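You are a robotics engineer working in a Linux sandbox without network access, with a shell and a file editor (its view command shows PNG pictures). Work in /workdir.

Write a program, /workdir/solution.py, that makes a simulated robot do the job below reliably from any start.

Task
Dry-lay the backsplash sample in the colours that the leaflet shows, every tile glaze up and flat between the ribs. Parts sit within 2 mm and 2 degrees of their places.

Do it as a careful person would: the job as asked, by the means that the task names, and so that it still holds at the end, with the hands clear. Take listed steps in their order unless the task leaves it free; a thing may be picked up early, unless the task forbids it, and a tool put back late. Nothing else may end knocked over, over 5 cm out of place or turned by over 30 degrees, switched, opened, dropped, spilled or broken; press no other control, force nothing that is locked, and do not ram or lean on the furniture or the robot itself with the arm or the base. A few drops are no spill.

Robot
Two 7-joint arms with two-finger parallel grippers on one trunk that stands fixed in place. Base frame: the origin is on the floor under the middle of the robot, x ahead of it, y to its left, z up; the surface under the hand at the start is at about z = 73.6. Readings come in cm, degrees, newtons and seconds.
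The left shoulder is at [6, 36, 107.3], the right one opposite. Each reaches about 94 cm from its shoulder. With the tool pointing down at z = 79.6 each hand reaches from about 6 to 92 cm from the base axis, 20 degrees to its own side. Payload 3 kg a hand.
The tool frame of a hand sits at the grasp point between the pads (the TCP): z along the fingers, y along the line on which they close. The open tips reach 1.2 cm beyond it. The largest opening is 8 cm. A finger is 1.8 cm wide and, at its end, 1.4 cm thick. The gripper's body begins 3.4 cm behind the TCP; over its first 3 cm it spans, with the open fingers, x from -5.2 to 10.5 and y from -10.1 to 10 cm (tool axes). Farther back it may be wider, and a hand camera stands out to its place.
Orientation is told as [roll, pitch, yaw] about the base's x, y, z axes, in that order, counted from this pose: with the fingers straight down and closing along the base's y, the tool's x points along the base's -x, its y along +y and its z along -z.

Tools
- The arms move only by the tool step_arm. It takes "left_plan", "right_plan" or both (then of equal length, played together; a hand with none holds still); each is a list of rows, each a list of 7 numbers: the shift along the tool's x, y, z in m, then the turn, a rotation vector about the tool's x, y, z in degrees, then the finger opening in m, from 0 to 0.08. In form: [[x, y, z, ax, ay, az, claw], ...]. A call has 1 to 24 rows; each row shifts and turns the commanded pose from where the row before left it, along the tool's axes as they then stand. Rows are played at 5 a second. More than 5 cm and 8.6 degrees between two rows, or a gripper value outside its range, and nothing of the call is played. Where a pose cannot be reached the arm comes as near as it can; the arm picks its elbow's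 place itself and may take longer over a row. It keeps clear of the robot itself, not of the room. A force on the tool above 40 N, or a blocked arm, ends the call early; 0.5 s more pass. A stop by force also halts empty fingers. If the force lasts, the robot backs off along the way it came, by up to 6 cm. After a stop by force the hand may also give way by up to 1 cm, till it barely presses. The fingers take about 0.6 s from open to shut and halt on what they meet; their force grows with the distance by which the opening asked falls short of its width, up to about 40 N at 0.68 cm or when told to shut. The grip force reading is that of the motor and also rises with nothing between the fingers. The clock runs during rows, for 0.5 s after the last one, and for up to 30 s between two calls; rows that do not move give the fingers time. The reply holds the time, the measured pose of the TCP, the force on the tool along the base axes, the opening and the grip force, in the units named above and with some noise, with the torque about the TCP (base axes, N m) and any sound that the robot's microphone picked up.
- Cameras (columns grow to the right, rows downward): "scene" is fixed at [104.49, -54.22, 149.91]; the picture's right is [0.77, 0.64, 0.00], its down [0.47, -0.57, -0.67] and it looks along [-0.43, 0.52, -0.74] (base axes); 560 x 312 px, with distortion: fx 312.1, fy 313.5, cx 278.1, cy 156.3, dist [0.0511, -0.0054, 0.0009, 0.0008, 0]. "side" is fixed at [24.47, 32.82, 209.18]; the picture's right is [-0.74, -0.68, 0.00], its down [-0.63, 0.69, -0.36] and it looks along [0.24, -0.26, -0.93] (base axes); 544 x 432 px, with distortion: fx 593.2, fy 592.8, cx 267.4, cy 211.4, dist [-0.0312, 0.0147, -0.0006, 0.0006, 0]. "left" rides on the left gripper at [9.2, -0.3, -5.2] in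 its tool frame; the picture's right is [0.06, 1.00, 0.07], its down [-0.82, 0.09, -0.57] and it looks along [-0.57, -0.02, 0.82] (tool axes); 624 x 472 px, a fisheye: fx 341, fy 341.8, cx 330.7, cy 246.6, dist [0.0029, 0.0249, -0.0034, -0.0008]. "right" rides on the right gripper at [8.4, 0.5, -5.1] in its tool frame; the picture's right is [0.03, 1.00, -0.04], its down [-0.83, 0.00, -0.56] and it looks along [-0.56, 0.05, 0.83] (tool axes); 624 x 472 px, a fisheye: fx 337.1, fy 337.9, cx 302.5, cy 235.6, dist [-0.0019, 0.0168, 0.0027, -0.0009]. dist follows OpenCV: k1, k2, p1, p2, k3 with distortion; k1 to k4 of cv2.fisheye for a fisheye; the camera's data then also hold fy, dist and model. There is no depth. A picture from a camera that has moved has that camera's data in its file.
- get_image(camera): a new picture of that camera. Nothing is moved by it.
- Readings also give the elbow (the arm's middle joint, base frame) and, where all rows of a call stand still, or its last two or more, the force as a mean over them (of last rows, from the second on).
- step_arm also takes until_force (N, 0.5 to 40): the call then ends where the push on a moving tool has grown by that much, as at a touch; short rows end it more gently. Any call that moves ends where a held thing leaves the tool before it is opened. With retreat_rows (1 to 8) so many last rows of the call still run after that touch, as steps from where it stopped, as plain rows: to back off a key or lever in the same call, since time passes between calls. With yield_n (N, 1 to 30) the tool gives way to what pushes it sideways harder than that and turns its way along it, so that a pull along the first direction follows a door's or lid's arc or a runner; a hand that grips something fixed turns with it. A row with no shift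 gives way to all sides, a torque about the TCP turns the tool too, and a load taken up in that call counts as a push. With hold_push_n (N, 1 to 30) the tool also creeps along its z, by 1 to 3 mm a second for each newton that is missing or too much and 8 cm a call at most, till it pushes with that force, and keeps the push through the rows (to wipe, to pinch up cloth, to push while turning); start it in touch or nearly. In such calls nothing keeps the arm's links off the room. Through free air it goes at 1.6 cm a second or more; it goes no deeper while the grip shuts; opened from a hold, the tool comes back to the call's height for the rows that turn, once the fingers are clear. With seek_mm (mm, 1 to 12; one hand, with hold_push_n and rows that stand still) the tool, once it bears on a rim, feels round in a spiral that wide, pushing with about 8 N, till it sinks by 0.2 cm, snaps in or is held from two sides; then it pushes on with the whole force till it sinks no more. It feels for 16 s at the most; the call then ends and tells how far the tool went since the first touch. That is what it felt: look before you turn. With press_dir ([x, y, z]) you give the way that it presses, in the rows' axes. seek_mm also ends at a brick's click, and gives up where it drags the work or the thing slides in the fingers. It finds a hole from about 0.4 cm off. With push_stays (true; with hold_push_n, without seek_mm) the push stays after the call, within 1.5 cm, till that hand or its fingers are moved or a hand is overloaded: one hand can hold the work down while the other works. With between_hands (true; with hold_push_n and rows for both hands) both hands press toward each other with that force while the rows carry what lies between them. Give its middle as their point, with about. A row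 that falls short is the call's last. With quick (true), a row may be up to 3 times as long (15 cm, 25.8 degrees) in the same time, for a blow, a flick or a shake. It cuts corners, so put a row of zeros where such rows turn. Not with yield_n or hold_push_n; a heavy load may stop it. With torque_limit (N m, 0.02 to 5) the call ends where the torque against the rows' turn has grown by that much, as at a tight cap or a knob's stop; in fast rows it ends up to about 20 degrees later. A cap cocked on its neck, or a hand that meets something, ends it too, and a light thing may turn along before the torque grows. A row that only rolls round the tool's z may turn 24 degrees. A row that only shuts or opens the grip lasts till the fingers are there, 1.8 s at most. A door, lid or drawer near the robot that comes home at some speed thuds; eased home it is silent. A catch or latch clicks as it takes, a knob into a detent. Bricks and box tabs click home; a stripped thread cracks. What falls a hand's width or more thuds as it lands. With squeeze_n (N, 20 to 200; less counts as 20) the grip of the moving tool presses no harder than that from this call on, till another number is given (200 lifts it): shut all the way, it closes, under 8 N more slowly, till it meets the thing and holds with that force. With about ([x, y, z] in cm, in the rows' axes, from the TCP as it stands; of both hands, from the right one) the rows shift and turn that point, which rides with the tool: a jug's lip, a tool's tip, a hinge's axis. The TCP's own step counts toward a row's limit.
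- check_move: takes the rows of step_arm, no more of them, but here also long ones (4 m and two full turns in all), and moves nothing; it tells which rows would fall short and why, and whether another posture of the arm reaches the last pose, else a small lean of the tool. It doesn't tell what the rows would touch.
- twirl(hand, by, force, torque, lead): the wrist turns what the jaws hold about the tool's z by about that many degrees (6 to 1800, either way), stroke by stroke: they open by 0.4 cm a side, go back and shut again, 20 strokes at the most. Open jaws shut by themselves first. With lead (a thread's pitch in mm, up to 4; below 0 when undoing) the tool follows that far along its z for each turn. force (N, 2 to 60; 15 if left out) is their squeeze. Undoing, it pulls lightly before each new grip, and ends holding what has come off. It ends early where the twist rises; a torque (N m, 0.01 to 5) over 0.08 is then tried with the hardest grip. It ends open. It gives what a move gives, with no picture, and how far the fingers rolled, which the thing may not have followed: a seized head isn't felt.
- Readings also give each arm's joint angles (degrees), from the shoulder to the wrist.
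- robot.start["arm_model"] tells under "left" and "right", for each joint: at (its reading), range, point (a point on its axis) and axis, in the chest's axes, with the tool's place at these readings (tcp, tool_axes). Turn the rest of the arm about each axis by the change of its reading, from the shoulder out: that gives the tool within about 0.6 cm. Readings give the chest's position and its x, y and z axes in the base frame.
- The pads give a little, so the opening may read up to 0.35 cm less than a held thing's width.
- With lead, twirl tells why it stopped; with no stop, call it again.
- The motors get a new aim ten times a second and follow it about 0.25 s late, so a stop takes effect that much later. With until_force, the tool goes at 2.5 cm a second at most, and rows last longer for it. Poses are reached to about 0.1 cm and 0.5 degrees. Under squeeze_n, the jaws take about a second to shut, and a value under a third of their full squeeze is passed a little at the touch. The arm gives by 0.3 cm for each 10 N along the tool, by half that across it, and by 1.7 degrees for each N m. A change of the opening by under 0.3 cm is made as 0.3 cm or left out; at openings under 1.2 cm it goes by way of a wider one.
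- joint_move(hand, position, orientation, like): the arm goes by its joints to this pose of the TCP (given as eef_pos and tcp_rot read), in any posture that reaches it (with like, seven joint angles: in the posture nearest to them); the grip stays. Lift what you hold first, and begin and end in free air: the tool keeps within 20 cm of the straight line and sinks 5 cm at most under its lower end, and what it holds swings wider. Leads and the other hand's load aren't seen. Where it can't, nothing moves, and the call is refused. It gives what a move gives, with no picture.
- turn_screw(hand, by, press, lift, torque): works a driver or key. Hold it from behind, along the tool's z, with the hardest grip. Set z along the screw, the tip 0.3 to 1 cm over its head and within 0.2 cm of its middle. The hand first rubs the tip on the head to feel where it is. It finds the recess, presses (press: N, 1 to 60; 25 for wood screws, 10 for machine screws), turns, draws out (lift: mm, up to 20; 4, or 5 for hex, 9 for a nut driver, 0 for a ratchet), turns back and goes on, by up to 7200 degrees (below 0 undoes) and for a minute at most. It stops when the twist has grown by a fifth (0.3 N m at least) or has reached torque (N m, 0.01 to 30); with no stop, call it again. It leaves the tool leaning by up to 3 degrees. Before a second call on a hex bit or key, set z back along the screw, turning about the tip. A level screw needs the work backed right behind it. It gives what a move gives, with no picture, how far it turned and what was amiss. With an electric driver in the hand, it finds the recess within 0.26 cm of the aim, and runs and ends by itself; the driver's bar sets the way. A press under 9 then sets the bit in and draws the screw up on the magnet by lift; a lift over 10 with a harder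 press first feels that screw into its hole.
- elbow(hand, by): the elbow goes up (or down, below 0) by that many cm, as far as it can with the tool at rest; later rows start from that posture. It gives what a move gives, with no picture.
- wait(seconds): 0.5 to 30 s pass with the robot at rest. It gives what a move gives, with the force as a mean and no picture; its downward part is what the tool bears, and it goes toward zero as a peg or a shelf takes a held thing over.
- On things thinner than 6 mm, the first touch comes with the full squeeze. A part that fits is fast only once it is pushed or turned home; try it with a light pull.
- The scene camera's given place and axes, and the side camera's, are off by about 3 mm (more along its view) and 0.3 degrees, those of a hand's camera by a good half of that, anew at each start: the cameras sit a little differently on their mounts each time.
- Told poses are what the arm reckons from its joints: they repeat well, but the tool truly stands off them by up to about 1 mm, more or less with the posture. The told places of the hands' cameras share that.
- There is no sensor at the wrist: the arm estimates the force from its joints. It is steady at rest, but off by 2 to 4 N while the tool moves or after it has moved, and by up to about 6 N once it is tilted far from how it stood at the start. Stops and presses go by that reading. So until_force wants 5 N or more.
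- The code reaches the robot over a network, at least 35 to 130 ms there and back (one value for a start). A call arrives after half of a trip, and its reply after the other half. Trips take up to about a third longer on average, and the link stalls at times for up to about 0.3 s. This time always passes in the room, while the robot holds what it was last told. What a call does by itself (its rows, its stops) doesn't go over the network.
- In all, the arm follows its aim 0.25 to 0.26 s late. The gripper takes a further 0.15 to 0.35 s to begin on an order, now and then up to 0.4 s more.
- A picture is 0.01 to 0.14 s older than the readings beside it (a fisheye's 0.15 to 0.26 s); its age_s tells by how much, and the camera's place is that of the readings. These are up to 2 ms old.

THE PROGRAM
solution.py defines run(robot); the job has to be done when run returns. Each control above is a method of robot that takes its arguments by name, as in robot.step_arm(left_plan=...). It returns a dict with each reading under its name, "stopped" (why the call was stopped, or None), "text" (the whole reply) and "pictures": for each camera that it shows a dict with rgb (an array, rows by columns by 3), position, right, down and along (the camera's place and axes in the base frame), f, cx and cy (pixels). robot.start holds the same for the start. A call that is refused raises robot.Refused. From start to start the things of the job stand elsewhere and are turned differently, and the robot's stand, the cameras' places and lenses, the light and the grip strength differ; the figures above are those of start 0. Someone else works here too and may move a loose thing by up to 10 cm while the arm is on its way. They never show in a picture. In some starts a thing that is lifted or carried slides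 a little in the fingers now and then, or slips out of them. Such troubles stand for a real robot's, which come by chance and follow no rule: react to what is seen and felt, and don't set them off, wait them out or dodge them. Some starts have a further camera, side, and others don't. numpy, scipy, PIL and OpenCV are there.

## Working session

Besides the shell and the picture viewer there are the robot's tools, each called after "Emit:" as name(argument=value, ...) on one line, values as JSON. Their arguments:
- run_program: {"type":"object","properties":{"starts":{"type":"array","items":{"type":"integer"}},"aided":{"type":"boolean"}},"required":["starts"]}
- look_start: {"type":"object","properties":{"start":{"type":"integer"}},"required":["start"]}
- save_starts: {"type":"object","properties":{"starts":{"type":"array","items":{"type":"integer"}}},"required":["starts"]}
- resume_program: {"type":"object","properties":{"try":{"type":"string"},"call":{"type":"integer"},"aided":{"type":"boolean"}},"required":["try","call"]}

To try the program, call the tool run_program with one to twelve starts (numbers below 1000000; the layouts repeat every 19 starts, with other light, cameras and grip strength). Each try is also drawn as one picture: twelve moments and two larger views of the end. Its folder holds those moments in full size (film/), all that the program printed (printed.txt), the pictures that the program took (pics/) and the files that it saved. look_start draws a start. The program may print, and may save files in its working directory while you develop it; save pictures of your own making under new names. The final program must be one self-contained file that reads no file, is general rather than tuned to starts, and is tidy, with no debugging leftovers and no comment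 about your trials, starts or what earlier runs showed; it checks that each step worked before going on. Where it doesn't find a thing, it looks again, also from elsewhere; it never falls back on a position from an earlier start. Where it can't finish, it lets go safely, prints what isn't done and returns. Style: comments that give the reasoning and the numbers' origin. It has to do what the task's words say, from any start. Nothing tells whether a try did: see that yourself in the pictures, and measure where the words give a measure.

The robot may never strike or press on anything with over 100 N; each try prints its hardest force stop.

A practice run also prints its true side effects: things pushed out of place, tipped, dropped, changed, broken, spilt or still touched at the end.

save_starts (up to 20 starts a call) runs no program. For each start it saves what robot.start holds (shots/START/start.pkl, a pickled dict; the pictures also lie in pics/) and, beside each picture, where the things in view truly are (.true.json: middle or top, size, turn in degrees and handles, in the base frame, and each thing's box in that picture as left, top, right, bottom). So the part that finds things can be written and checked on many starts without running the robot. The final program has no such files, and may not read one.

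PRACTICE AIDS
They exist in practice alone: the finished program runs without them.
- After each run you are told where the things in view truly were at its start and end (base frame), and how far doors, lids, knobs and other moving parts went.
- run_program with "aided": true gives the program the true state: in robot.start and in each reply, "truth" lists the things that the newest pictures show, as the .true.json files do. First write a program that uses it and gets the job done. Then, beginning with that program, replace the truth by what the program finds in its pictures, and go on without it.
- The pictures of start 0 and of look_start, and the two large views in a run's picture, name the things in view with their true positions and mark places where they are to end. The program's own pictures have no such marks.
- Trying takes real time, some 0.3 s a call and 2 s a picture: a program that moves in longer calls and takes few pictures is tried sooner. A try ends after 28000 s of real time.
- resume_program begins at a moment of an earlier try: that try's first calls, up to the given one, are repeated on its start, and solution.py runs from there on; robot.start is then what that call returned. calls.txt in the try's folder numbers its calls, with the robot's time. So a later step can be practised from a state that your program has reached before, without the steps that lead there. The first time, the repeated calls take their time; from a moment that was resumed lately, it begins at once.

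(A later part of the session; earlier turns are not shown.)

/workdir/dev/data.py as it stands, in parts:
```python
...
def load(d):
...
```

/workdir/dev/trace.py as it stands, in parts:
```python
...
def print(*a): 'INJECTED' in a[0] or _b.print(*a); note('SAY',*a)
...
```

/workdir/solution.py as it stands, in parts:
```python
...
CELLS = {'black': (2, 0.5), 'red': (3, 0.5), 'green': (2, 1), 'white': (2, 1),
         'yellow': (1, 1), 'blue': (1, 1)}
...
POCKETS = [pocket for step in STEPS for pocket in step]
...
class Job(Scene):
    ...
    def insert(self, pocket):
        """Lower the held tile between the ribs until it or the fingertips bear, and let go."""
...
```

Emit:
run_program(starts=[100,101,102,103,104,105,106,107])

```text
start 100: the program ran to its end; ended at 878 s after 526 calls; force stops 0; side effects: none; picture: runs/021_start100/film.png
truly, at the start (base frame, cm): black border tile middle [79.4, -14.2, 75.3], turned 108.0 degrees; black border tile middle [79.6, -2.2, 75.3], turned -127.0 degrees; black border tile middle [79.8, 12.6, 75.3], turned -106.0 degrees; green oblong tile middle [73.6, 19.6, 75.3], turned 174.0 degrees; white oblong tile middle [69.8, -26.3, 75.3], turned 176.0 degrees; yellow square tile middle [59.8, -34.2, 75.3], turned -173.0 degrees; white oblong tile middle [56.8, -25.8, 75.3], turned -178.0 degrees; green oblong tile middle [61.3, 22.2, 75.3], turned -9.0 degrees; white oblong tile middle [60.6, 30.2, 75.3], turned -18.0 degrees; green oblong tile middle [69.5, -19.5, 75.3], turned -9.0 degrees; blue square tile middle [68.8, 35.6, 75.3], turned 113.0 degrees; green oblong tile middle [73.7, 29.1, 75.3], turned -178.0 degrees; white oblong tile middle [56.3, -19.3, 75.3], turned -180.0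 degrees; red border tile middle [77.7, -30.4, 75.3], turned 92.0 degrees; red border tile middle [81.9, 29.4, 75.3], turned 78.0 degrees; orange crew t-shirt middle [58.1, -55.6, 77.9], its own corners (two of the hem, then the upper outer ends) [[48.7, -55.5, 73.9], [59.2, -53.9, 73.7], [48.9, -67.7, 74.8], [51.7, -49.0, 73.7]], the middle of its top edge [68.8, -59.7, 74.0], 12% lying open
truly, at the end (base frame, cm): black border tile middle [72.5, 0.1, 76.5], turned 85.0 degrees; black border tile middle [71.6, -9.8, 76.5], turned -95.0 degrees; black border tile middle [73.3, 10.0, 76.5], turned -95.0 degrees; green oblong tile middle [69.2, 5.3, 76.5], turned 85.0 degrees; white oblong tile middle [67.9, -9.4, 76.5], turned -95.0 degrees; yellow square tile middle [64.4, 8.3, 76.5], turned -94.0 degrees; white oblong tile middle [58.4, -3.6, 76.5], turned -95.0 degrees; green oblong tile middle [59.7, 11.2, 76.5], turned -95.0 degrees; white oblong tile middle [67.4, 13.0, 76.5], turned -5.0 degrees; green oblong tile middle [66.1, -1.8, 76.5], turned -5.0 degrees; blue square tile middle [63.1, -6.5, 76.5], turned -5.0 degrees; green oblong tile middle [60.3, -11.3, 76.5], turned 175.0 degrees; white oblong tile middle [61.5, 3.5, 76.5], turned 175.0 degrees; red border tile middle [54.5, -5.7, 76.5], turned 85.0 degrees; red border tile middle [55.8, 9.0, 76.5], turned 85.0 degrees; orange crew t-shirt middle [58.1, -55.6, 77.9], its own corners (two of the hem, then the upper outer ends) [[48.7, -55.5, 73.9], [59.2, -53.9, 73.7], [48.9, -67.7, 74.8], [51.7, -49.0, 73.7]], the middle of its top edge [68.8, -59.7, 74.0], 12% lying open
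All tiles are laid and checked.

start 101: the program ran to its end; ended at 910 s after 529 calls; force stops 0; side effects: none; picture: runs/021_start101/film.png
truly, at the start (base frame, cm): black border tile middle [79.6, -9.5, 75.7], turned 138.0 degrees; black border tile middle [79.2, -0.7, 75.7], turned -62.0 degrees; black border tile middle [77.4, 16.1, 75.7], turned 63.0 degrees; green oblong tile middle [67.5, 21.4, 75.7], turned -167.0 degrees; white oblong tile middle [67.4, 28.1, 75.7], turned 10.0 degrees; yellow square tile middle [58.6, 34.7, 75.7], turned 149.0 degrees; white oblong tile middle [59.7, -27.0, 75.7], turned -171.0 degrees; green oblong tile middle [54.8, 20.6, 75.7], turned -166.0 degrees; white oblong tile middle [72.3, -26.5, 75.7], turned 166.0 degrees; green oblong tile middle [58.1, -18.8, 75.7], turned -178.0 degrees; blue square tile middle [66.4, -32.9, 75.7], turned -125.0 degrees; green oblong tile middle [54.2, 27.5, 75.7], turned 179.0 degrees; white oblong tile middle [70.9, -19.3, 75.7], turned 3.0 degrees; red border tile middle [81.2, -25.6, 75.7], turned 88.0 degrees; red border tile middle [76.1, 30.9, 75.7], turned -79.0 degrees; ribbed backer board middle [62.6, 0.6, 76.0], turned -87.0 degrees
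truly, at the end (base frame, cm): black border tile middle [71.1, 1.1, 76.9], turned -87.0 degrees; black border tile middle [71.8, -8.6, 76.9], turned -87.0 degrees; black border tile middle [70.6, 10.9, 76.9], turned 94.0 degrees; green oblong tile middle [67.2, 5.8, 76.9], turned 93.0 degrees; white oblong tile middle [64.3, 12.9, 76.9], turned 3.0 degrees; yellow square tile middle [62.2, 8.0, 76.9], turned 94.0 degrees; white oblong tile middle [68.1, -8.8, 76.9], turned -86.0 degrees; green oblong tile middle [57.1, 10.1, 76.9], turned 93.0 degrees; white oblong tile middle [58.0, -4.5, 76.9], turned -86.0 degrees; green oblong tile middle [60.9, -11.7, 76.9], turned -176.0 degrees; blue square tile middle [63.0, -6.7, 76.9], turned -176.0 degrees; green oblong tile middle [65.1, -1.7, 76.9], turned -177.0 degrees; white oblong tile middle [60.0, 2.9, 76.9], turned 4.0 degrees; red border tile middle [54.5, -7.2, 76.9], turned 93.0 degrees; red border tile middle [53.6, 7.4, 76.9], turned -87.0 degrees; orange crew t-shirt middle [65.2, -56.1, 78.4], its own corners (two of the hem, then the upper outer ends) [[55.9, -57.4, 74.3], [66.1, -54.2, 74.2], [57.9, -69.4, 75.2], [58.0, -50.5, 74.1]], the middle of its top edge [76.4, -58.6, 74.5], 12% lying open
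All tiles are laid and checked.

start 102: the program ran to its end; ended at 884 s after 534 calls; force stops 0; side effects: none; picture: runs/021_start102/film.png
truly, at the start (base frame, cm): black border tile middle [79.7, -13.3, 76.5], turned -134.0 degrees; black border tile middle [78.9, -2.7, 76.5], turned 87.0 degrees; black border tile middle [81.4, 13.0, 76.5], turned 118.0 degrees; green oblong tile middle [56.6, -26.6, 76.5], turned 9.0 degrees; white oblong tile middle [68.0, -27.7, 76.5], turned 166.0 degrees; yellow square tile middle [69.2, 34.6, 76.5], turned 55.0 degrees; white oblong tile middle [76.0, 25.1, 76.5], turned -17.0 degrees; green oblong tile middle [61.1, 21.7, 76.5], turned -8.0 degrees; white oblong tile middle [72.5, 19.5, 76.5], turned 165.0 degrees; green oblong tile middle [71.6, -19.9, 76.5], turned 165.0 degrees; blue square tile middle [61.7, -33.4, 76.5], turned -47.0 degrees; green oblong tile middle [60.9, 29.8, 76.5], turned 171.0 degrees; white oblong tile middle [58.4, -18.7, 76.5], turned -174.0 degrees; red border tile middle [77.5, -29.0, 76.5], turned 50.0 degrees; red border tile middle [84.0, 25.0, 76.5], turned 87.0 degrees; ribbed backer board middle [64.9, 0.5, 76.7], turned -95.0 degrees
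truly, at the end (base frame, cm): black border tile middle [72.4, -10.0, 77.7], turned -95.0 degrees; black border tile middle [73.3, -0.3, 77.7], turned 85.0 degrees; black border tile middle [74.2, 9.4, 77.7], turned 84.0 degrees; green oblong tile middle [61.3, -11.4, 77.7], turned -5.0 degrees; white oblong tile middle [68.8, -9.7, 77.7], turned -95.0 degrees; yellow square tile middle [65.5, 7.7, 77.7], turned 84.0 degrees; white oblong tile middle [59.6, -4.0, 77.7], turned -95.0 degrees; green oblong tile middle [70.1, 4.8, 77.7], turned -95.0 degrees; white oblong tile middle [68.4, 12.3, 77.7], turned 175.0 degrees; green oblong tile middle [67.0, -2.2, 77.7], turned 175.0 degrees; blue square tile middle [64.2, -6.8, 77.7], turned -5.0 degrees; green oblong tile middle [60.9, 10.6, 77.7], turned 85.0 degrees; white oblong tile middle [62.6, 3.1, 77.7], turned 175.0 degrees; red border tile middle [57.0, 8.5, 77.7], turned 85.0 degrees; red border tile middle [55.7, -6.0, 77.7], turned 85.0 degrees; orange crew t-shirt middle [58.9, -55.9, 79.2], its own corners (two of the hem, then the upper outer ends) [[49.5, -55.9, 75.1], [60.0, -54.2, 75.0], [49.7, -68.0, 76.0], [52.6, -49.4, 74.9]], the middle of its top edge [69.6, -60.1, 75.3], 12% lying open
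All tiles are laid and checked.

start 103: the program ran to its end; ended at 990 s after 559 calls; force stops 0; side effects: none; picture: runs/021_start103/film.png
truly, at the start (base frame, cm): black border tile middle [80.2, -11.8, 74.7], turned -113.0 degrees; black border tile middle [78.2, 2.0, 74.7], turned 115.0 degrees; black border tile middle [78.8, 14.6, 74.7], turned -54.0 degrees; green oblong tile middle [60.1, -28.3, 74.7], turned 14.0 degrees; white oblong tile middle [56.9, 20.9, 74.7], turned 170.0 degrees; yellow square tile middle [68.4, -32.7, 74.7], turned 100.0 degrees; white oblong tile middle [69.7, 21.1, 74.7], turned 178.0 degrees; green oblong tile middle [72.1, -26.9, 74.7], turned 167.0 degrees; white oblong tile middle [71.1, -17.5, 74.7], turned -171.0 degrees; green oblong tile middle [67.3, 30.6, 74.7], turned -171.0 degrees; blue square tile middle [59.8, 35.4, 74.7], turned 5.0 degrees; green oblong tile middle [60.0, -19.3, 74.7], turned 15.0 degrees; white oblong tile middle [55.2, 28.1, 74.7], turned -167.0 degrees; red border tile middle [82.1, -23.6, 74.7], turned 82.0 degrees; red border tile middle [76.7, 31.9, 74.7], turned -80.0 degrees; ribbed backer board middle [63.9, 1.2, 74.9], turned -86.0 degrees
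truly, at the end (base frame, cm): black border tile middle [72.4, 1.8, 75.9], turned -86.0 degrees; black border tile middle [73.1, -7.8, 75.9], turned 94.0 degrees; black border tile middle [71.6, 11.5, 75.9], turned -86.0 degrees; green oblong tile middle [66.5, -1.0, 75.9], turned 4.0 degrees; white oblong tile middle [61.3, 3.4, 75.9], turned -176.0 degrees; yellow square tile middle [63.3, 8.4, 75.9], turned -175.0 degrees; white oblong tile middle [65.4, 13.4, 75.9], turned -175.0 degrees; green oblong tile middle [62.4, -11.0, 75.9], turned -175.0 degrees; white oblong tile middle [69.5, -8.0, 75.9], turned -85.0 degrees; green oblong tile middle [68.4, 6.4, 75.9], turned 94.0 degrees; blue square tile middle [64.4, -6.0, 75.9], turned -86.0 degrees; green oblong tile middle [58.4, 10.4, 75.9], turned 95.0 degrees; white oblong tile middle [59.5, -4.0, 75.9], turned 94.0 degrees; red border tile middle [56.0, -6.7, 75.9], turned 95.0 degrees; red border tile middle [54.9, 7.8, 75.9], turned -86.0 degrees; orange crew t-shirt middle [67.4, -55.4, 77.4], its own corners (two of the hem, then the upper outer ends) [[58.1, -56.9, 73.3], [68.2, -53.6, 73.2], [60.3, -68.9, 74.2], [60.1, -50.0, 73.1]], the middle of its top edge [78.6, -57.8, 73.5], 12% lying open
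Tile 7 (green): the tile slipped out of the fingers.
Tile 14 (red): the tile slipped out of the fingers.
All tiles are laid and checked.

start 104: the program ran to its end; ended at 1039 s after 630 calls; force stops 0; side effects: none; picture: runs/021_start104/film.png
truly, at the start (base frame, cm): black border tile middle [77.6, -11.6, 76.5], turned 109.0 degrees; black border tile middle [78.6, -4.6, 76.5], turned 121.0 degrees; black border tile middle [78.5, 7.5, 76.5], turned -103.0 degrees; green oblong tile middle [69.8, -24.3, 76.5], turned 0.0 degrees; white oblong tile middle [56.2, 25.4, 76.5], turned -4.0 degrees; yellow square tile middle [63.1, -36.9, 76.5], turned -141.0 degrees; white oblong tile middle [71.1, 17.1, 76.5], turned 2.0 degrees; green oblong tile middle [56.8, -22.2, 76.5], turned -3.0 degrees; white oblong tile middle [70.4, 23.9, 76.5], turned -10.0 degrees; green oblong tile middle [56.7, -30.9, 76.5], turned 174.0 degrees; blue square tile middle [63.3, 31.1, 76.5], turned -71.0 degrees; green oblong tile middle [69.1, -30.4, 76.5], turned 1.0 degrees; white oblong tile middle [55.6, 18.4, 76.5], turned -175.0 degrees; red border tile middle [78.1, -30.8, 76.5], turned 83.0 degrees; red border tile middle [79.0, 26.1, 76.5], turned 96.0 degrees; ribbed backer board middle [62.4, -2.7, 76.8], turned -90.0 degrees
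truly, at the end (base frame, cm): black border tile middle [70.8, 7.0, 77.7], turned 90.0 degrees; black border tile middle [70.9, -12.4, 77.7], turned 90.0 degrees; black border tile middle [70.9, -2.7, 77.7], turned -90.0 degrees; green oblong tile middle [64.8, -5.1, 77.7], turned 0.0 degrees; white oblong tile middle [57.6, -7.6, 77.7], turned -90.0 degrees; yellow square tile middle [62.3, 4.5, 77.7], turned 0.0 degrees; white oblong tile middle [64.7, 9.4, 77.7], turned 0.0 degrees; green oblong tile middle [67.2, 2.1, 77.7], turned 90.0 degrees; white oblong tile middle [67.3, -12.4, 77.7], turned -90.0 degrees; green oblong tile middle [57.5, 6.9, 77.7], turned -90.0 degrees; blue square tile middle [62.5, -10.0, 77.7], turned -180.0 degrees; green oblong tile middle [60.0, -14.8, 77.7], turned 0.0 degrees; white oblong tile middle [60.0, -0.3, 77.7], turned -179.0 degrees; red border tile middle [53.9, 4.5, 77.7], turned 90.0 degrees; red border tile middle [53.9, -10.0, 77.7], turned 90.0 degrees; orange crew t-shirt middle [61.8, -59.4, 79.2], its own corners (two of the hem, then the upper outer ends) [[52.5, -60.3, 75.1], [62.8, -57.6, 75.0], [53.8, -72.4, 76.0], [54.9, -53.5, 74.9]], the middle of its top edge [72.9, -62.6, 75.3], 12% lying open
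Tile 3 (black): the tile slipped out of the fingers.
Tile 3 (black): the tile slipped out of the fingers.
Tile 9 (blue): the tile slipped out of the fingers.
Tile 10 (green): the tile slipped out of the fingers.
Tile 10 (green): the green tile is not where it was.
All tiles are laid and checked.

start 105: the program ran to its end; ended at 956 s after 550 calls; force stops 0; side effects: none; picture: runs/021_start105/film.png
truly, at the start (base frame, cm): black border tile middle [77.4, -10.1, 76.0], turned 118.0 degrees; black border tile middle [77.7, 3.6, 76.0], turned -111.0 degrees; black border tile middle [79.6, 18.6, 76.0], turned -75.0 degrees; green oblong tile middle [55.5, -23.2, 76.0], turned 179.0 degrees; white oblong tile middle [70.2, 25.4, 76.0], turned 173.0 degrees; yellow square tile middle [64.7, 41.0, 76.0], turned 11.0 degrees; white oblong tile middle [68.0, -21.5, 76.0], turned -171.0 degrees; green oblong tile middle [57.6, 25.2, 76.0], turned 172.0 degrees; white oblong tile middle [66.9, -15.5, 76.0], turned -170.0 degrees; green oblong tile middle [68.4, 32.9, 76.0], turned -173.0 degrees; blue square tile middle [57.2, -29.4, 76.0], turned -176.0 degrees; green oblong tile middle [56.7, 33.3, 76.0], turned 179.0 degrees; white oblong tile middle [55.0, -15.6, 76.0], turned 168.0 degrees; red border tile middle [78.2, -24.8, 76.0], turned 69.0 degrees; red border tile middle [80.0, 32.5, 76.0], turned 99.0 degrees; orange crew t-shirt middle [59.9, -51.7, 78.6], its own corners (two of the hem, then the upper outer ends) [[50.6, -52.3, 74.6], [61.0, -50.0, 74.4], [51.6, -64.5, 75.5], [53.2, -45.6, 74.4]], the middle of its top edge [70.9, -55.2, 74.7], 12% lying open
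truly, at the end (base frame, cm): black border tile middle [70.6, 4.8, 77.2], turned 89.0 degrees; black border tile middle [70.8, 14.9, 77.2], turned -92.0 degrees; black border tile middle [70.4, -5.2, 77.2], turned -91.0 degrees; green oblong tile middle [64.2, 2.4, 77.2], turned 179.0 degrees; white oblong tile middle [64.6, 17.5, 77.2], turned 179.0 degrees; yellow square tile middle [61.9, 12.5, 77.2], turned -1.0 degrees; white oblong tile middle [56.7, 0.0, 77.2], turned -91.0 degrees; green oblong tile middle [67.0, 9.9, 77.2], turned 89.0 degrees; white oblong tile middle [66.7, -5.2, 77.2], turned -91.0 degrees; green oblong tile middle [59.1, -7.6, 77.2], turned 179.0 degrees; blue square tile middle [61.7, -2.6, 77.2], turned 179.0 degrees; green oblong tile middle [57.0, 15.1, 77.2], turned 89.0 degrees; white oblong tile middle [59.3, 7.5, 77.2], turned 179.0 degrees; red border tile middle [52.9, -2.4, 77.2], turned 89.0 degrees; red border tile middle [53.2, 12.7, 77.2], turned 89.0 degrees; orange crew t-shirt middle [59.9, -51.7, 78.6], its own corners (two of the hem, then the upper outer ends) [[50.6, -52.3, 74.6], [61.0, -50.0, 74.4], [51.6, -64.5, 75.5], [53.2, -45.6, 74.4]], the middle of its top edge [70.9, -55.2, 74.7], 12% lying open
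Tile 1 (black): the black tile is not where it was.
Tile 10 (green): the tile slipped out of the fingers.
All tiles are laid and checked.

start 106: the program ran to its end; ended at 950 s after 553 calls; force stops 0; side effects: none; picture: runs/021_start106/film.png
truly, at the start (base frame, cm): black border tile middle [74.9, -25.2, 76.6], turned 123.0 degrees; black border tile middle [77.3, -11.2, 76.6], turned -118.0 degrees; black border tile middle [74.8, 1.8, 76.6], turned 92.0 degrees; green oblong tile middle [67.7, 7.9, 76.6], turned 174.0 degrees; white oblong tile middle [69.6, 14.2, 76.6], turned -3.0 degrees; yellow square tile middle [59.1, -44.1, 76.6], turned -124.0 degrees; white oblong tile middle [52.4, -37.8, 76.6], turned 165.0 degrees; green oblong tile middle [56.3, 10.2, 76.6], turned -170.0 degrees; white oblong tile middle [53.0, -30.1, 76.6], turned -19.0 degrees; green oblong tile middle [65.0, -38.0, 76.6], turned -5.0 degrees; blue square tile middle [61.8, 24.0, 76.6], turned 178.0 degrees; green oblong tile middle [65.6, -31.1, 76.6], turned -5.0 degrees; white oblong tile middle [57.8, 17.5, 76.6], turned 177.0 degrees; red border tile middle [72.9, -39.7, 76.6], turned 90.0 degrees; red border tile middle [78.8, 17.1, 76.6], turned 102.0 degrees; orange crew t-shirt middle [54.7, -66.9, 79.3], its own corners (two of the hem, then the upper outer ends) [[45.3, -66.9, 75.2], [55.8, -65.1, 75.1], [45.6, -79.0, 76.1], [48.3, -60.4, 75.0]], the middle of its top edge [65.4, -70.9, 75.4], 12% lying open
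truly, at the end (base frame, cm): black border tile middle [68.6, -11.1, 77.8], turned -95.0 degrees; black border tile middle [67.8, -20.7, 77.8], turned -94.0 degrees; black border tile middle [69.4, -1.4, 77.8], turned 85.0 degrees; green oblong tile middle [56.8, -22.3, 77.8], turned 175.0 degrees; white oblong tile middle [63.5, 1.5, 77.8], turned -5.0 degrees; yellow square tile middle [60.8, -3.1, 77.8], turned -95.0 degrees; white oblong tile middle [64.2, -20.4, 77.8], turned -95.0 degrees; green oblong tile middle [65.4, -6.0, 77.8], turned 86.0 degrees; white oblong tile middle [57.9, -7.7, 77.8], turned -5.0 degrees; green oblong tile middle [62.4, -13.0, 77.8], turned -5.0 degrees; blue square tile middle [59.6, -17.6, 77.8], turned 85.0 degrees; green oblong tile middle [56.1, -0.4, 77.8], turned 85.0 degrees; white oblong tile middle [54.9, -14.9, 77.8], turned 85.0 degrees; red border tile middle [51.1, -16.9, 77.8], turned 86.0 degrees; red border tile middle [52.3, -2.5, 77.8], turned 85.0 degrees; orange crew t-shirt middle [54.7, -66.9, 79.3], its own corners (two of the hem, then the upper outer ends) [[45.3, -66.9, 75.2], [55.8, -65.1, 75.1], [45.6, -79.0, 76.1], [48.3, -60.4, 75.0]], the middle of its top edge [65.4, -70.9, 75.4], 12% lying open
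All tiles are laid and checked.

start 107: the program ran to its end; ended at 1034 s after 627 calls; force stops 0; side effects: none; picture: runs/021_start107/film.png
truly, at the start (base frame, cm): black border tile middle [77.2, -18.0, 76.4], turned 73.0 degrees; black border tile middle [74.1, -4.1, 76.4], turned 74.0 degrees; black border tile middle [74.8, 6.4, 76.4], turned -120.0 degrees; green oblong tile middle [67.5, 15.8, 76.4], turned 173.0 degrees; white oblong tile middle [65.7, -33.8, 76.4], turned 175.0 degrees; yellow square tile middle [58.5, 29.7, 76.4], turned 118.0 degrees; white oblong tile middle [53.7, -33.1, 76.4], turned 18.0 degrees; green oblong tile middle [67.2, -26.2, 76.4], turned -172.0 degrees; white oblong tile middle [64.3, 23.4, 76.4], turned -179.0 degrees; green oblong tile middle [53.2, 15.5, 76.4], turned -11.0 degrees; blue square tile middle [60.4, -40.0, 76.4], turned -82.0 degrees; green oblong tile middle [54.4, -25.8, 76.4], turned 14.0 degrees; white oblong tile middle [53.0, 22.6, 76.4], turned -178.0 degrees; red border tile middle [75.1, -32.9, 76.4], turned -92.0 degrees; red border tile middle [74.9, 21.5, 76.4], turned 118.0 degrees; ribbed backer board middle [59.4, -5.0, 76.6], turned -88.0 degrees
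truly, at the end (base frame, cm): black border tile middle [68.4, -14.7, 77.6], turned 92.0 degrees; black border tile middle [67.8, 5.1, 77.6], turned 92.0 degrees; black border tile middle [68.1, -4.7, 77.6], turned -88.0 degrees; green oblong tile middle [64.3, 0.1, 77.6], turned 92.0 degrees; white oblong tile middle [54.7, -10.0, 77.6], turned -88.0 degrees; yellow square tile middle [59.2, 2.5, 77.6], turned 92.0 degrees; white oblong tile middle [64.7, -14.7, 77.6], turned 91.0 degrees; green oblong tile middle [57.3, -17.4, 77.6], turned -178.0 degrees; white oblong tile middle [61.6, 7.4, 77.6], turned -178.0 degrees; green oblong tile middle [54.2, 4.8, 77.6], turned -88.0 degrees; blue square tile middle [59.6, -12.4, 77.6], turned -88.0 degrees; green oblong tile middle [61.9, -7.4, 77.6], turned 1.0 degrees; white oblong tile middle [56.8, -2.5, 77.6], turned 2.0 degrees; red border tile middle [51.0, -12.6, 77.6], turned -88.0 degrees; red border tile middle [50.6, 2.2, 77.6], turned 92.0 degrees; orange crew t-shirt middle [60.3, -61.7, 79.0], its own corners (two of the hem, then the upper outer ends) [[50.9, -62.8, 75.0], [61.2, -59.9, 74.8], [52.6, -74.8, 75.9], [53.2, -56.0, 74.8]], the middle of its top edge [71.4, -64.6, 75.1], 12% lying open
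Tile 2 (black): the tile slipped out of the fingers.
Tile 8 (white): the white tile is not where it was.
Tile 8 (white): the tile slipped out of the fingers.
Tile 8 (white): the tile slipped out of the fingers.
Tile 9 (blue): the tile slipped out of the fingers.
Tile 9 (blue): the blue tile leaves the fingers no room.
Tile 15 (red): the tile slipped out of the fingers.
All tiles are laid and checked.
```

```bash
cd /workdir && ls runs | tail -12 && ls runs/021_start107 && ls runs/021_start107/film && cat runs/021_start107/printed.txt | tail -12; ls dev; cat src/[a-z]_*.py | cmp - solution.py && echo same
```

```text
020_start41
020_start48
020_start51
020_start54
021_start100
021_start101
021_start102
021_start103
021_start104
021_start105
021_start106
021_start107
calls.txt
film
film.png
pics
printed.txt
solution.py
00_0s.png
01_45s.png
02_86s.png
03_112s.png
04_174s.png
05_249s.png
06_349s.png
07_484s.png
08_663s.png
09_780s.png
10_912s.png
11_1034s.png
Tile 2 (black): the tile slipped out of the fingers.
Tile 8 (white): the white tile is not where it was.
Tile 8 (white): the tile slipped out of the fingers.
Tile 8 (white): the tile slipped out of the fingers.
Tile 9 (blue): the tile slipped out of the fingers.
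Tile 9 (blue): the blue tile leaves the fingers no room.
Tile 15 (red): the tile slipped out of the fingers.
All tiles are laid and checked.
base.py
bb.sh
bench.py
build.sh
cache.py
cam.py
collect1.py
cut_close.py
data.py
ed.py
exp2.py
exp3.py
prof.py
rec.py
run8.py
runv.py
stress.py
sum.sh
t_bench.py
t_board.py
t_close.py
t_const.py
t_find.py
t_plan.py
t_scores.py
t_survey.py
t_tiles.py
t_tint.py
trace.py
v1.py
v2.py
v3.py
v4.py
v5.py
v6.py
v_miss.py
same
```

View /workdir/runs/021_start107/film.png

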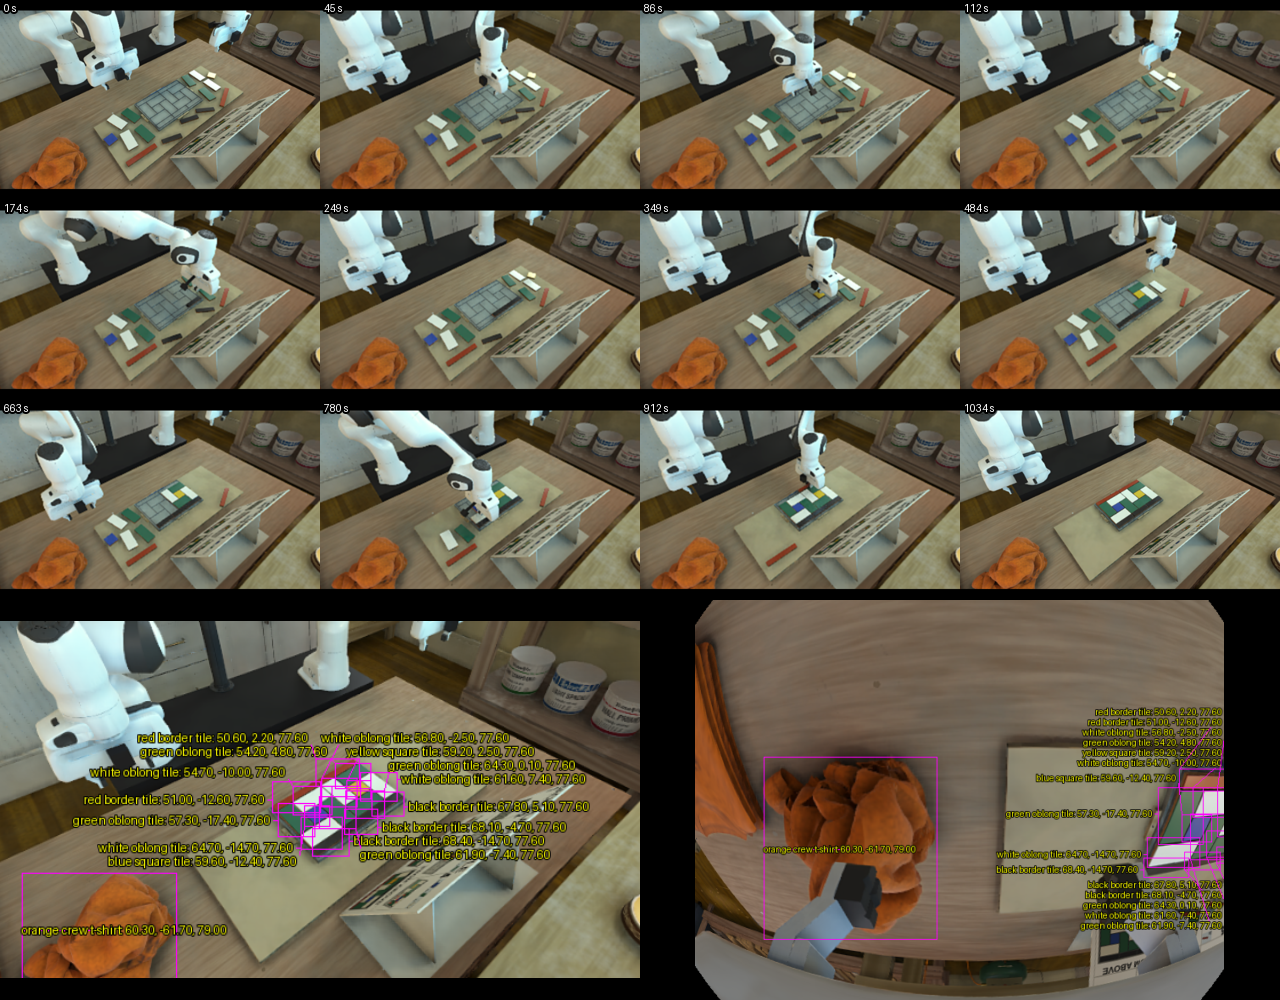

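```bash
cd /workdir && cat > dev/check_end.py <<'EOF'
"""Fit the pocket pattern to the true end positions (typed in from the run's reply)."""
import sys, numpy as np
from scipy.optimize import least_squares
sys.path.insert(0, '/workdir'); sys.dont_write_bytecode = True
from solution import POCKETS, CELLS
P = np.array([p[:2] for p in POCKETS]) * 5.0
for line in open(sys.argv[1]):
    if not line.strip(): continue
    name, rest = line.split(':')
    rest, _, board = rest.partition('|')
    T = [t.split() for t in rest.split(';')]
    col = [t[0] for t in T]; V = np.array([[float(v) for v in t[1:]] for t in T])
    def model(x):
        c, s = np.cos(np.radians(x[2])), np.sin(np.radians(x[2]))
        return P @ np.array([[c, s], [-s, c]]) * x[3] + x[:2]
    mid = V[[col.index('y'), col.index('u')], :2].mean(0)
    x = np.r_[mid, np.median((V[:, 3] + 45) % 90 - 45), 0.98]
    idx = np.linalg.norm(model(x)[:, None] - V[None, :, :2], axis=2).argmin(1)
    x = least_squares(lambda x: (model(x) - V[idx, :2]).ravel(), x).x
    err = np.linalg.norm(model(x) - V[idx, :2], axis=1)
    da = [(V[i, 3] - x[2] - p[4] + m / 2) % m - m / 2 for i, p in zip(idx, POCKETS) for m in [90 if p[2] == p[3] else 180]]
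    print(name, 'distinct', len(set(idx)), 'colours', ''.join(col[i] for i in idx), 'max off %.2f cm' % err.max(), 'max turn %.1f' % np.abs(da).max(),
          'z spread %.1f' % np.ptp(V[:, 2]), 'pattern', x.round(2), 'board at start', board.strip())
EOF
cat > dev/ends.txt <<'EOF'
100: k 72.5 0.1 76.5 85;k 71.6 -9.8 76.5 -95;k 73.3 10.0 76.5 -95;g 69.2 5.3 76.5 85;w 67.9 -9.4 76.5 -95;y 64.4 8.3 76.5 -94;w 58.4 -3.6 76.5 -95;g 59.7 11.2 76.5 -95;w 67.4 13.0 76.5 -5;g 66.1 -1.8 76.5 -5;u 63.1 -6.5 76.5 -5;g 60.3 -11.3 76.5 175;w 61.5 3.5 76.5 175;r 54.5 -5.7 76.5 85;r 55.8 9.0 76.5 85
101: k 71.1 1.1 76.9 -87;k 71.8 -8.6 76.9 -87;k 70.6 10.9 76.9 94;g 67.2 5.8 76.9 93;w 64.3 12.9 76.9 3;y 62.2 8.0 76.9 94;w 68.1 -8.8 76.9 -86;g 57.1 10.1 76.9 93;w 58.0 -4.5 76.9 -86;g 60.9 -11.7 76.9 -176;u 63.0 -6.7 76.9 -176;g 65.1 -1.7 76.9 -177;w 60.0 2.9 76.9 4;r 54.5 -7.2 76.9 93;r 53.6 7.4 76.9 -87|62.6 0.6 76.0 -87
102: k 72.4 -10.0 77.7 -95;k 73.3 -0.3 77.7 85;k 74.2 9.4 77.7 84;g 61.3 -11.4 77.7 -5;w 68.8 -9.7 77.7 -95;y 65.5 7.7 77.7 84;w 59.6 -4.0 77.7 -95;g 70.1 4.8 77.7 -95;w 68.4 12.3 77.7 175;g 67.0 -2.2 77.7 175;u 64.2 -6.8 77.7 -5;g 60.9 10.6 77.7 85;w 62.6 3.1 77.7 175;r 57.0 8.5 77.7 85;r 55.7 -6.0 77.7 85|64.9 0.5 76.7 -95
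103: k 72.4 1.8 75.9 -86;k 73.1 -7.8 75.9 94;k 71.6 11.5 75.9 -86;g 66.5 -1.0 75.9 4;w 61.3 3.4 75.9 -176;y 63.3 8.4 75.9 -175;w 65.4 13.4 75.9 -175;g 62.4 -11.0 75.9 -175;w 69.5 -8.0 75.9 -85;g 68.4 6.4 75.9 94;u 64.4 -6.0 75.9 -86;g 58.4 10.4 75.9 95;w 59.5 -4.0 75.9 94;r 56.0 -6.7 75.9 95;r 54.9 7.8 75.9 -86|63.9 1.2 74.9 -86
104: k 70.8 7.0 77.7 90;k 70.9 -12.4 77.7 90;k 70.9 -2.7 77.7 -90;g 64.8 -5.1 77.7 0;w 57.6 -7.6 77.7 -90;y 62.3 4.5 77.7 0;w 64.7 9.4 77.7 0;g 67.2 2.1 77.7 90;w 67.3 -12.4 77.7 -90;g 57.5 6.9 77.7 -90;u 62.5 -10.0 77.7 -180;g 60.0 -14.8 77.7 0;w 60.0 -0.3 77.7 -179;r 53.9 4.5 77.7 90;r 53.9 -10.0 77.7 90|62.4 -2.7 76.8 -90
105: k 70.6 4.8 77.2 89;k 70.8 14.9 77.2 -92;k 70.4 -5.2 77.2 -91;g 64.2 2.4 77.2 179;w 64.6 17.5 77.2 179;y 61.9 12.5 77.2 -1;w 56.7 0.0 77.2 -91;g 67.0 9.9 77.2 89;w 66.7 -5.2 77.2 -91;g 59.1 -7.6 77.2 179;u 61.7 -2.6 77.2 179;g 57.0 15.1 77.2 89;w 59.3 7.5 77.2 179;r 52.9 -2.4 77.2 89;r 53.2 12.7 77.2 89
106: k 68.6 -11.1 77.8 -95;k 67.8 -20.7 77.8 -94;k 69.4 -1.4 77.8 85;g 56.8 -22.3 77.8 175;w 63.5 1.5 77.8 -5;y 60.8 -3.1 77.8 -95;w 64.2 -20.4 77.8 -95;g 65.4 -6.0 77.8 86;w 57.9 -7.7 77.8 -5;g 62.4 -13.0 77.8 -5;u 59.6 -17.6 77.8 85;g 56.1 -0.4 77.8 85;w 54.9 -14.9 77.8 85;r 51.1 -16.9 77.8 86;r 52.3 -2.5 77.8 85
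107: k 68.4 -14.7 77.6 92;k 67.8 5.1 77.6 92;k 68.1 -4.7 77.6 -88;g 64.3 0.1 77.6 92;w 54.7 -10.0 77.6 -88;y 59.2 2.5 77.6 92;w 64.7 -14.7 77.6 91;g 57.3 -17.4 77.6 -178;w 61.6 7.4 77.6 -178;g 54.2 4.8 77.6 -88;u 59.6 -12.4 77.6 -88;g 61.9 -7.4 77.6 1;w 56.8 -2.5 77.6 2;r 51.0 -12.6 77.6 -88;r 50.6 2.2 77.6 92|59.4 -5.0 76.6 -88
EOF
python dev/check_end.py dev/ends.txt; ls runs/021_start107/pics | grep png | sed -n '10,20p;$p'; ls runs/021_start107/pics | wc -l
```

```text
100 distinct 15 colours kkkygwgwugwgwrr max off 0.08 cm max turn 1.0 z spread 0.0 pattern [63.8   0.87 -5.01  0.99] board at start 
101 distinct 15 colours kkkygwgwugwgwrr max off 0.09 cm max turn 0.6 z spread 0.0 pattern [62.6   0.63  3.44  0.98] board at start 62.6 0.6 76.0 -87
102 distinct 15 colours kkkygwgwugwgwrr max off 0.07 cm max turn 0.8 z spread 0.0 pattern [64.84  0.45 -5.24  0.97] board at start 64.9 0.5 76.7 -95
103 distinct 15 colours kkkygwgwugwgwrr max off 0.08 cm max turn 0.6 z spread 0.0 pattern [63.91  1.2   4.39  0.97] board at start 63.9 1.2 74.9 -86
104 distinct 15 colours kkkygwgwugwgwrr max off 0.08 cm max turn 0.7 z spread 0.0 pattern [62.39 -2.73  0.29  0.97] board at start 62.4 -2.7 76.8 -90
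105 distinct 15 colours kkkygwgwugwgwrr max off 0.09 cm max turn 1.0 z spread 0.0 pattern [61.82  4.96 -1.04  1.01] board at start 
106 distinct 15 colours kkkygwgwugwgwrr max off 0.09 cm max turn 0.6 z spread 0.0 pattern [ 60.16 -10.39  -4.6    0.97] board at start 
107 distinct 15 colours kkkygwgwugwgwrr max off 0.12 cm max turn 0.5 z spread 0.0 pattern [59.44 -4.97  1.54  0.99] board at start 59.4 -5.0 76.6 -88
031_left.png
033_left.png
044_right.png
047_right.png
055_right.png
057_right.png
060_right.png
062_right.png
065_right.png
070_left.png
073_left.png
679_right.png
224
```

```bash
cd /workdir && cat > dev/leaf_montage.py <<'EOF'
"""Per try: the leaflet as the hand camera saw it, beside the last picture of the board."""
import sys, glob, json, cv2, numpy as np
cells = []
for d in sorted(sum((glob.glob('/workdir/runs/%s*' % p) for p in sys.argv[2:]), [])):
    pics = sorted(glob.glob(d + '/pics/*_left.png') + glob.glob(d + '/pics/*_right.png'), key=lambda f: int(f.split('/')[-1].split('_')[0]))
    def flat(f):
        j = json.load(open(f[:-4] + '.json'))
        return j['along'][2] > -0.6
    leaf = [f for f in pics[:30] if flat(f)][1]
    a = cv2.rotate(cv2.imread(leaf), cv2.ROTATE_180); b = cv2.rotate(cv2.imread(pics[-2]), cv2.ROTATE_180)
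    cell = np.hstack([cv2.resize(i, (400, 303), interpolation=cv2.INTER_AREA) for i in (a, b)])
    cv2.putText(cell, d.split('start')[-1], (5, 22), 0, 0.8, (0, 255, 255), 2)
    cells.append(cell)
if len(cells) % 2: cells.append(np.zeros_like(cells[0]))
cv2.imwrite(sys.argv[1], np.vstack([np.hstack(cells[i:i + 2]) for i in range(0, len(cells), 2)]))
EOF
python dev/leaf_montage.py /tmp/leaf021.png 021_ && echo ok
```

```text
ok
```

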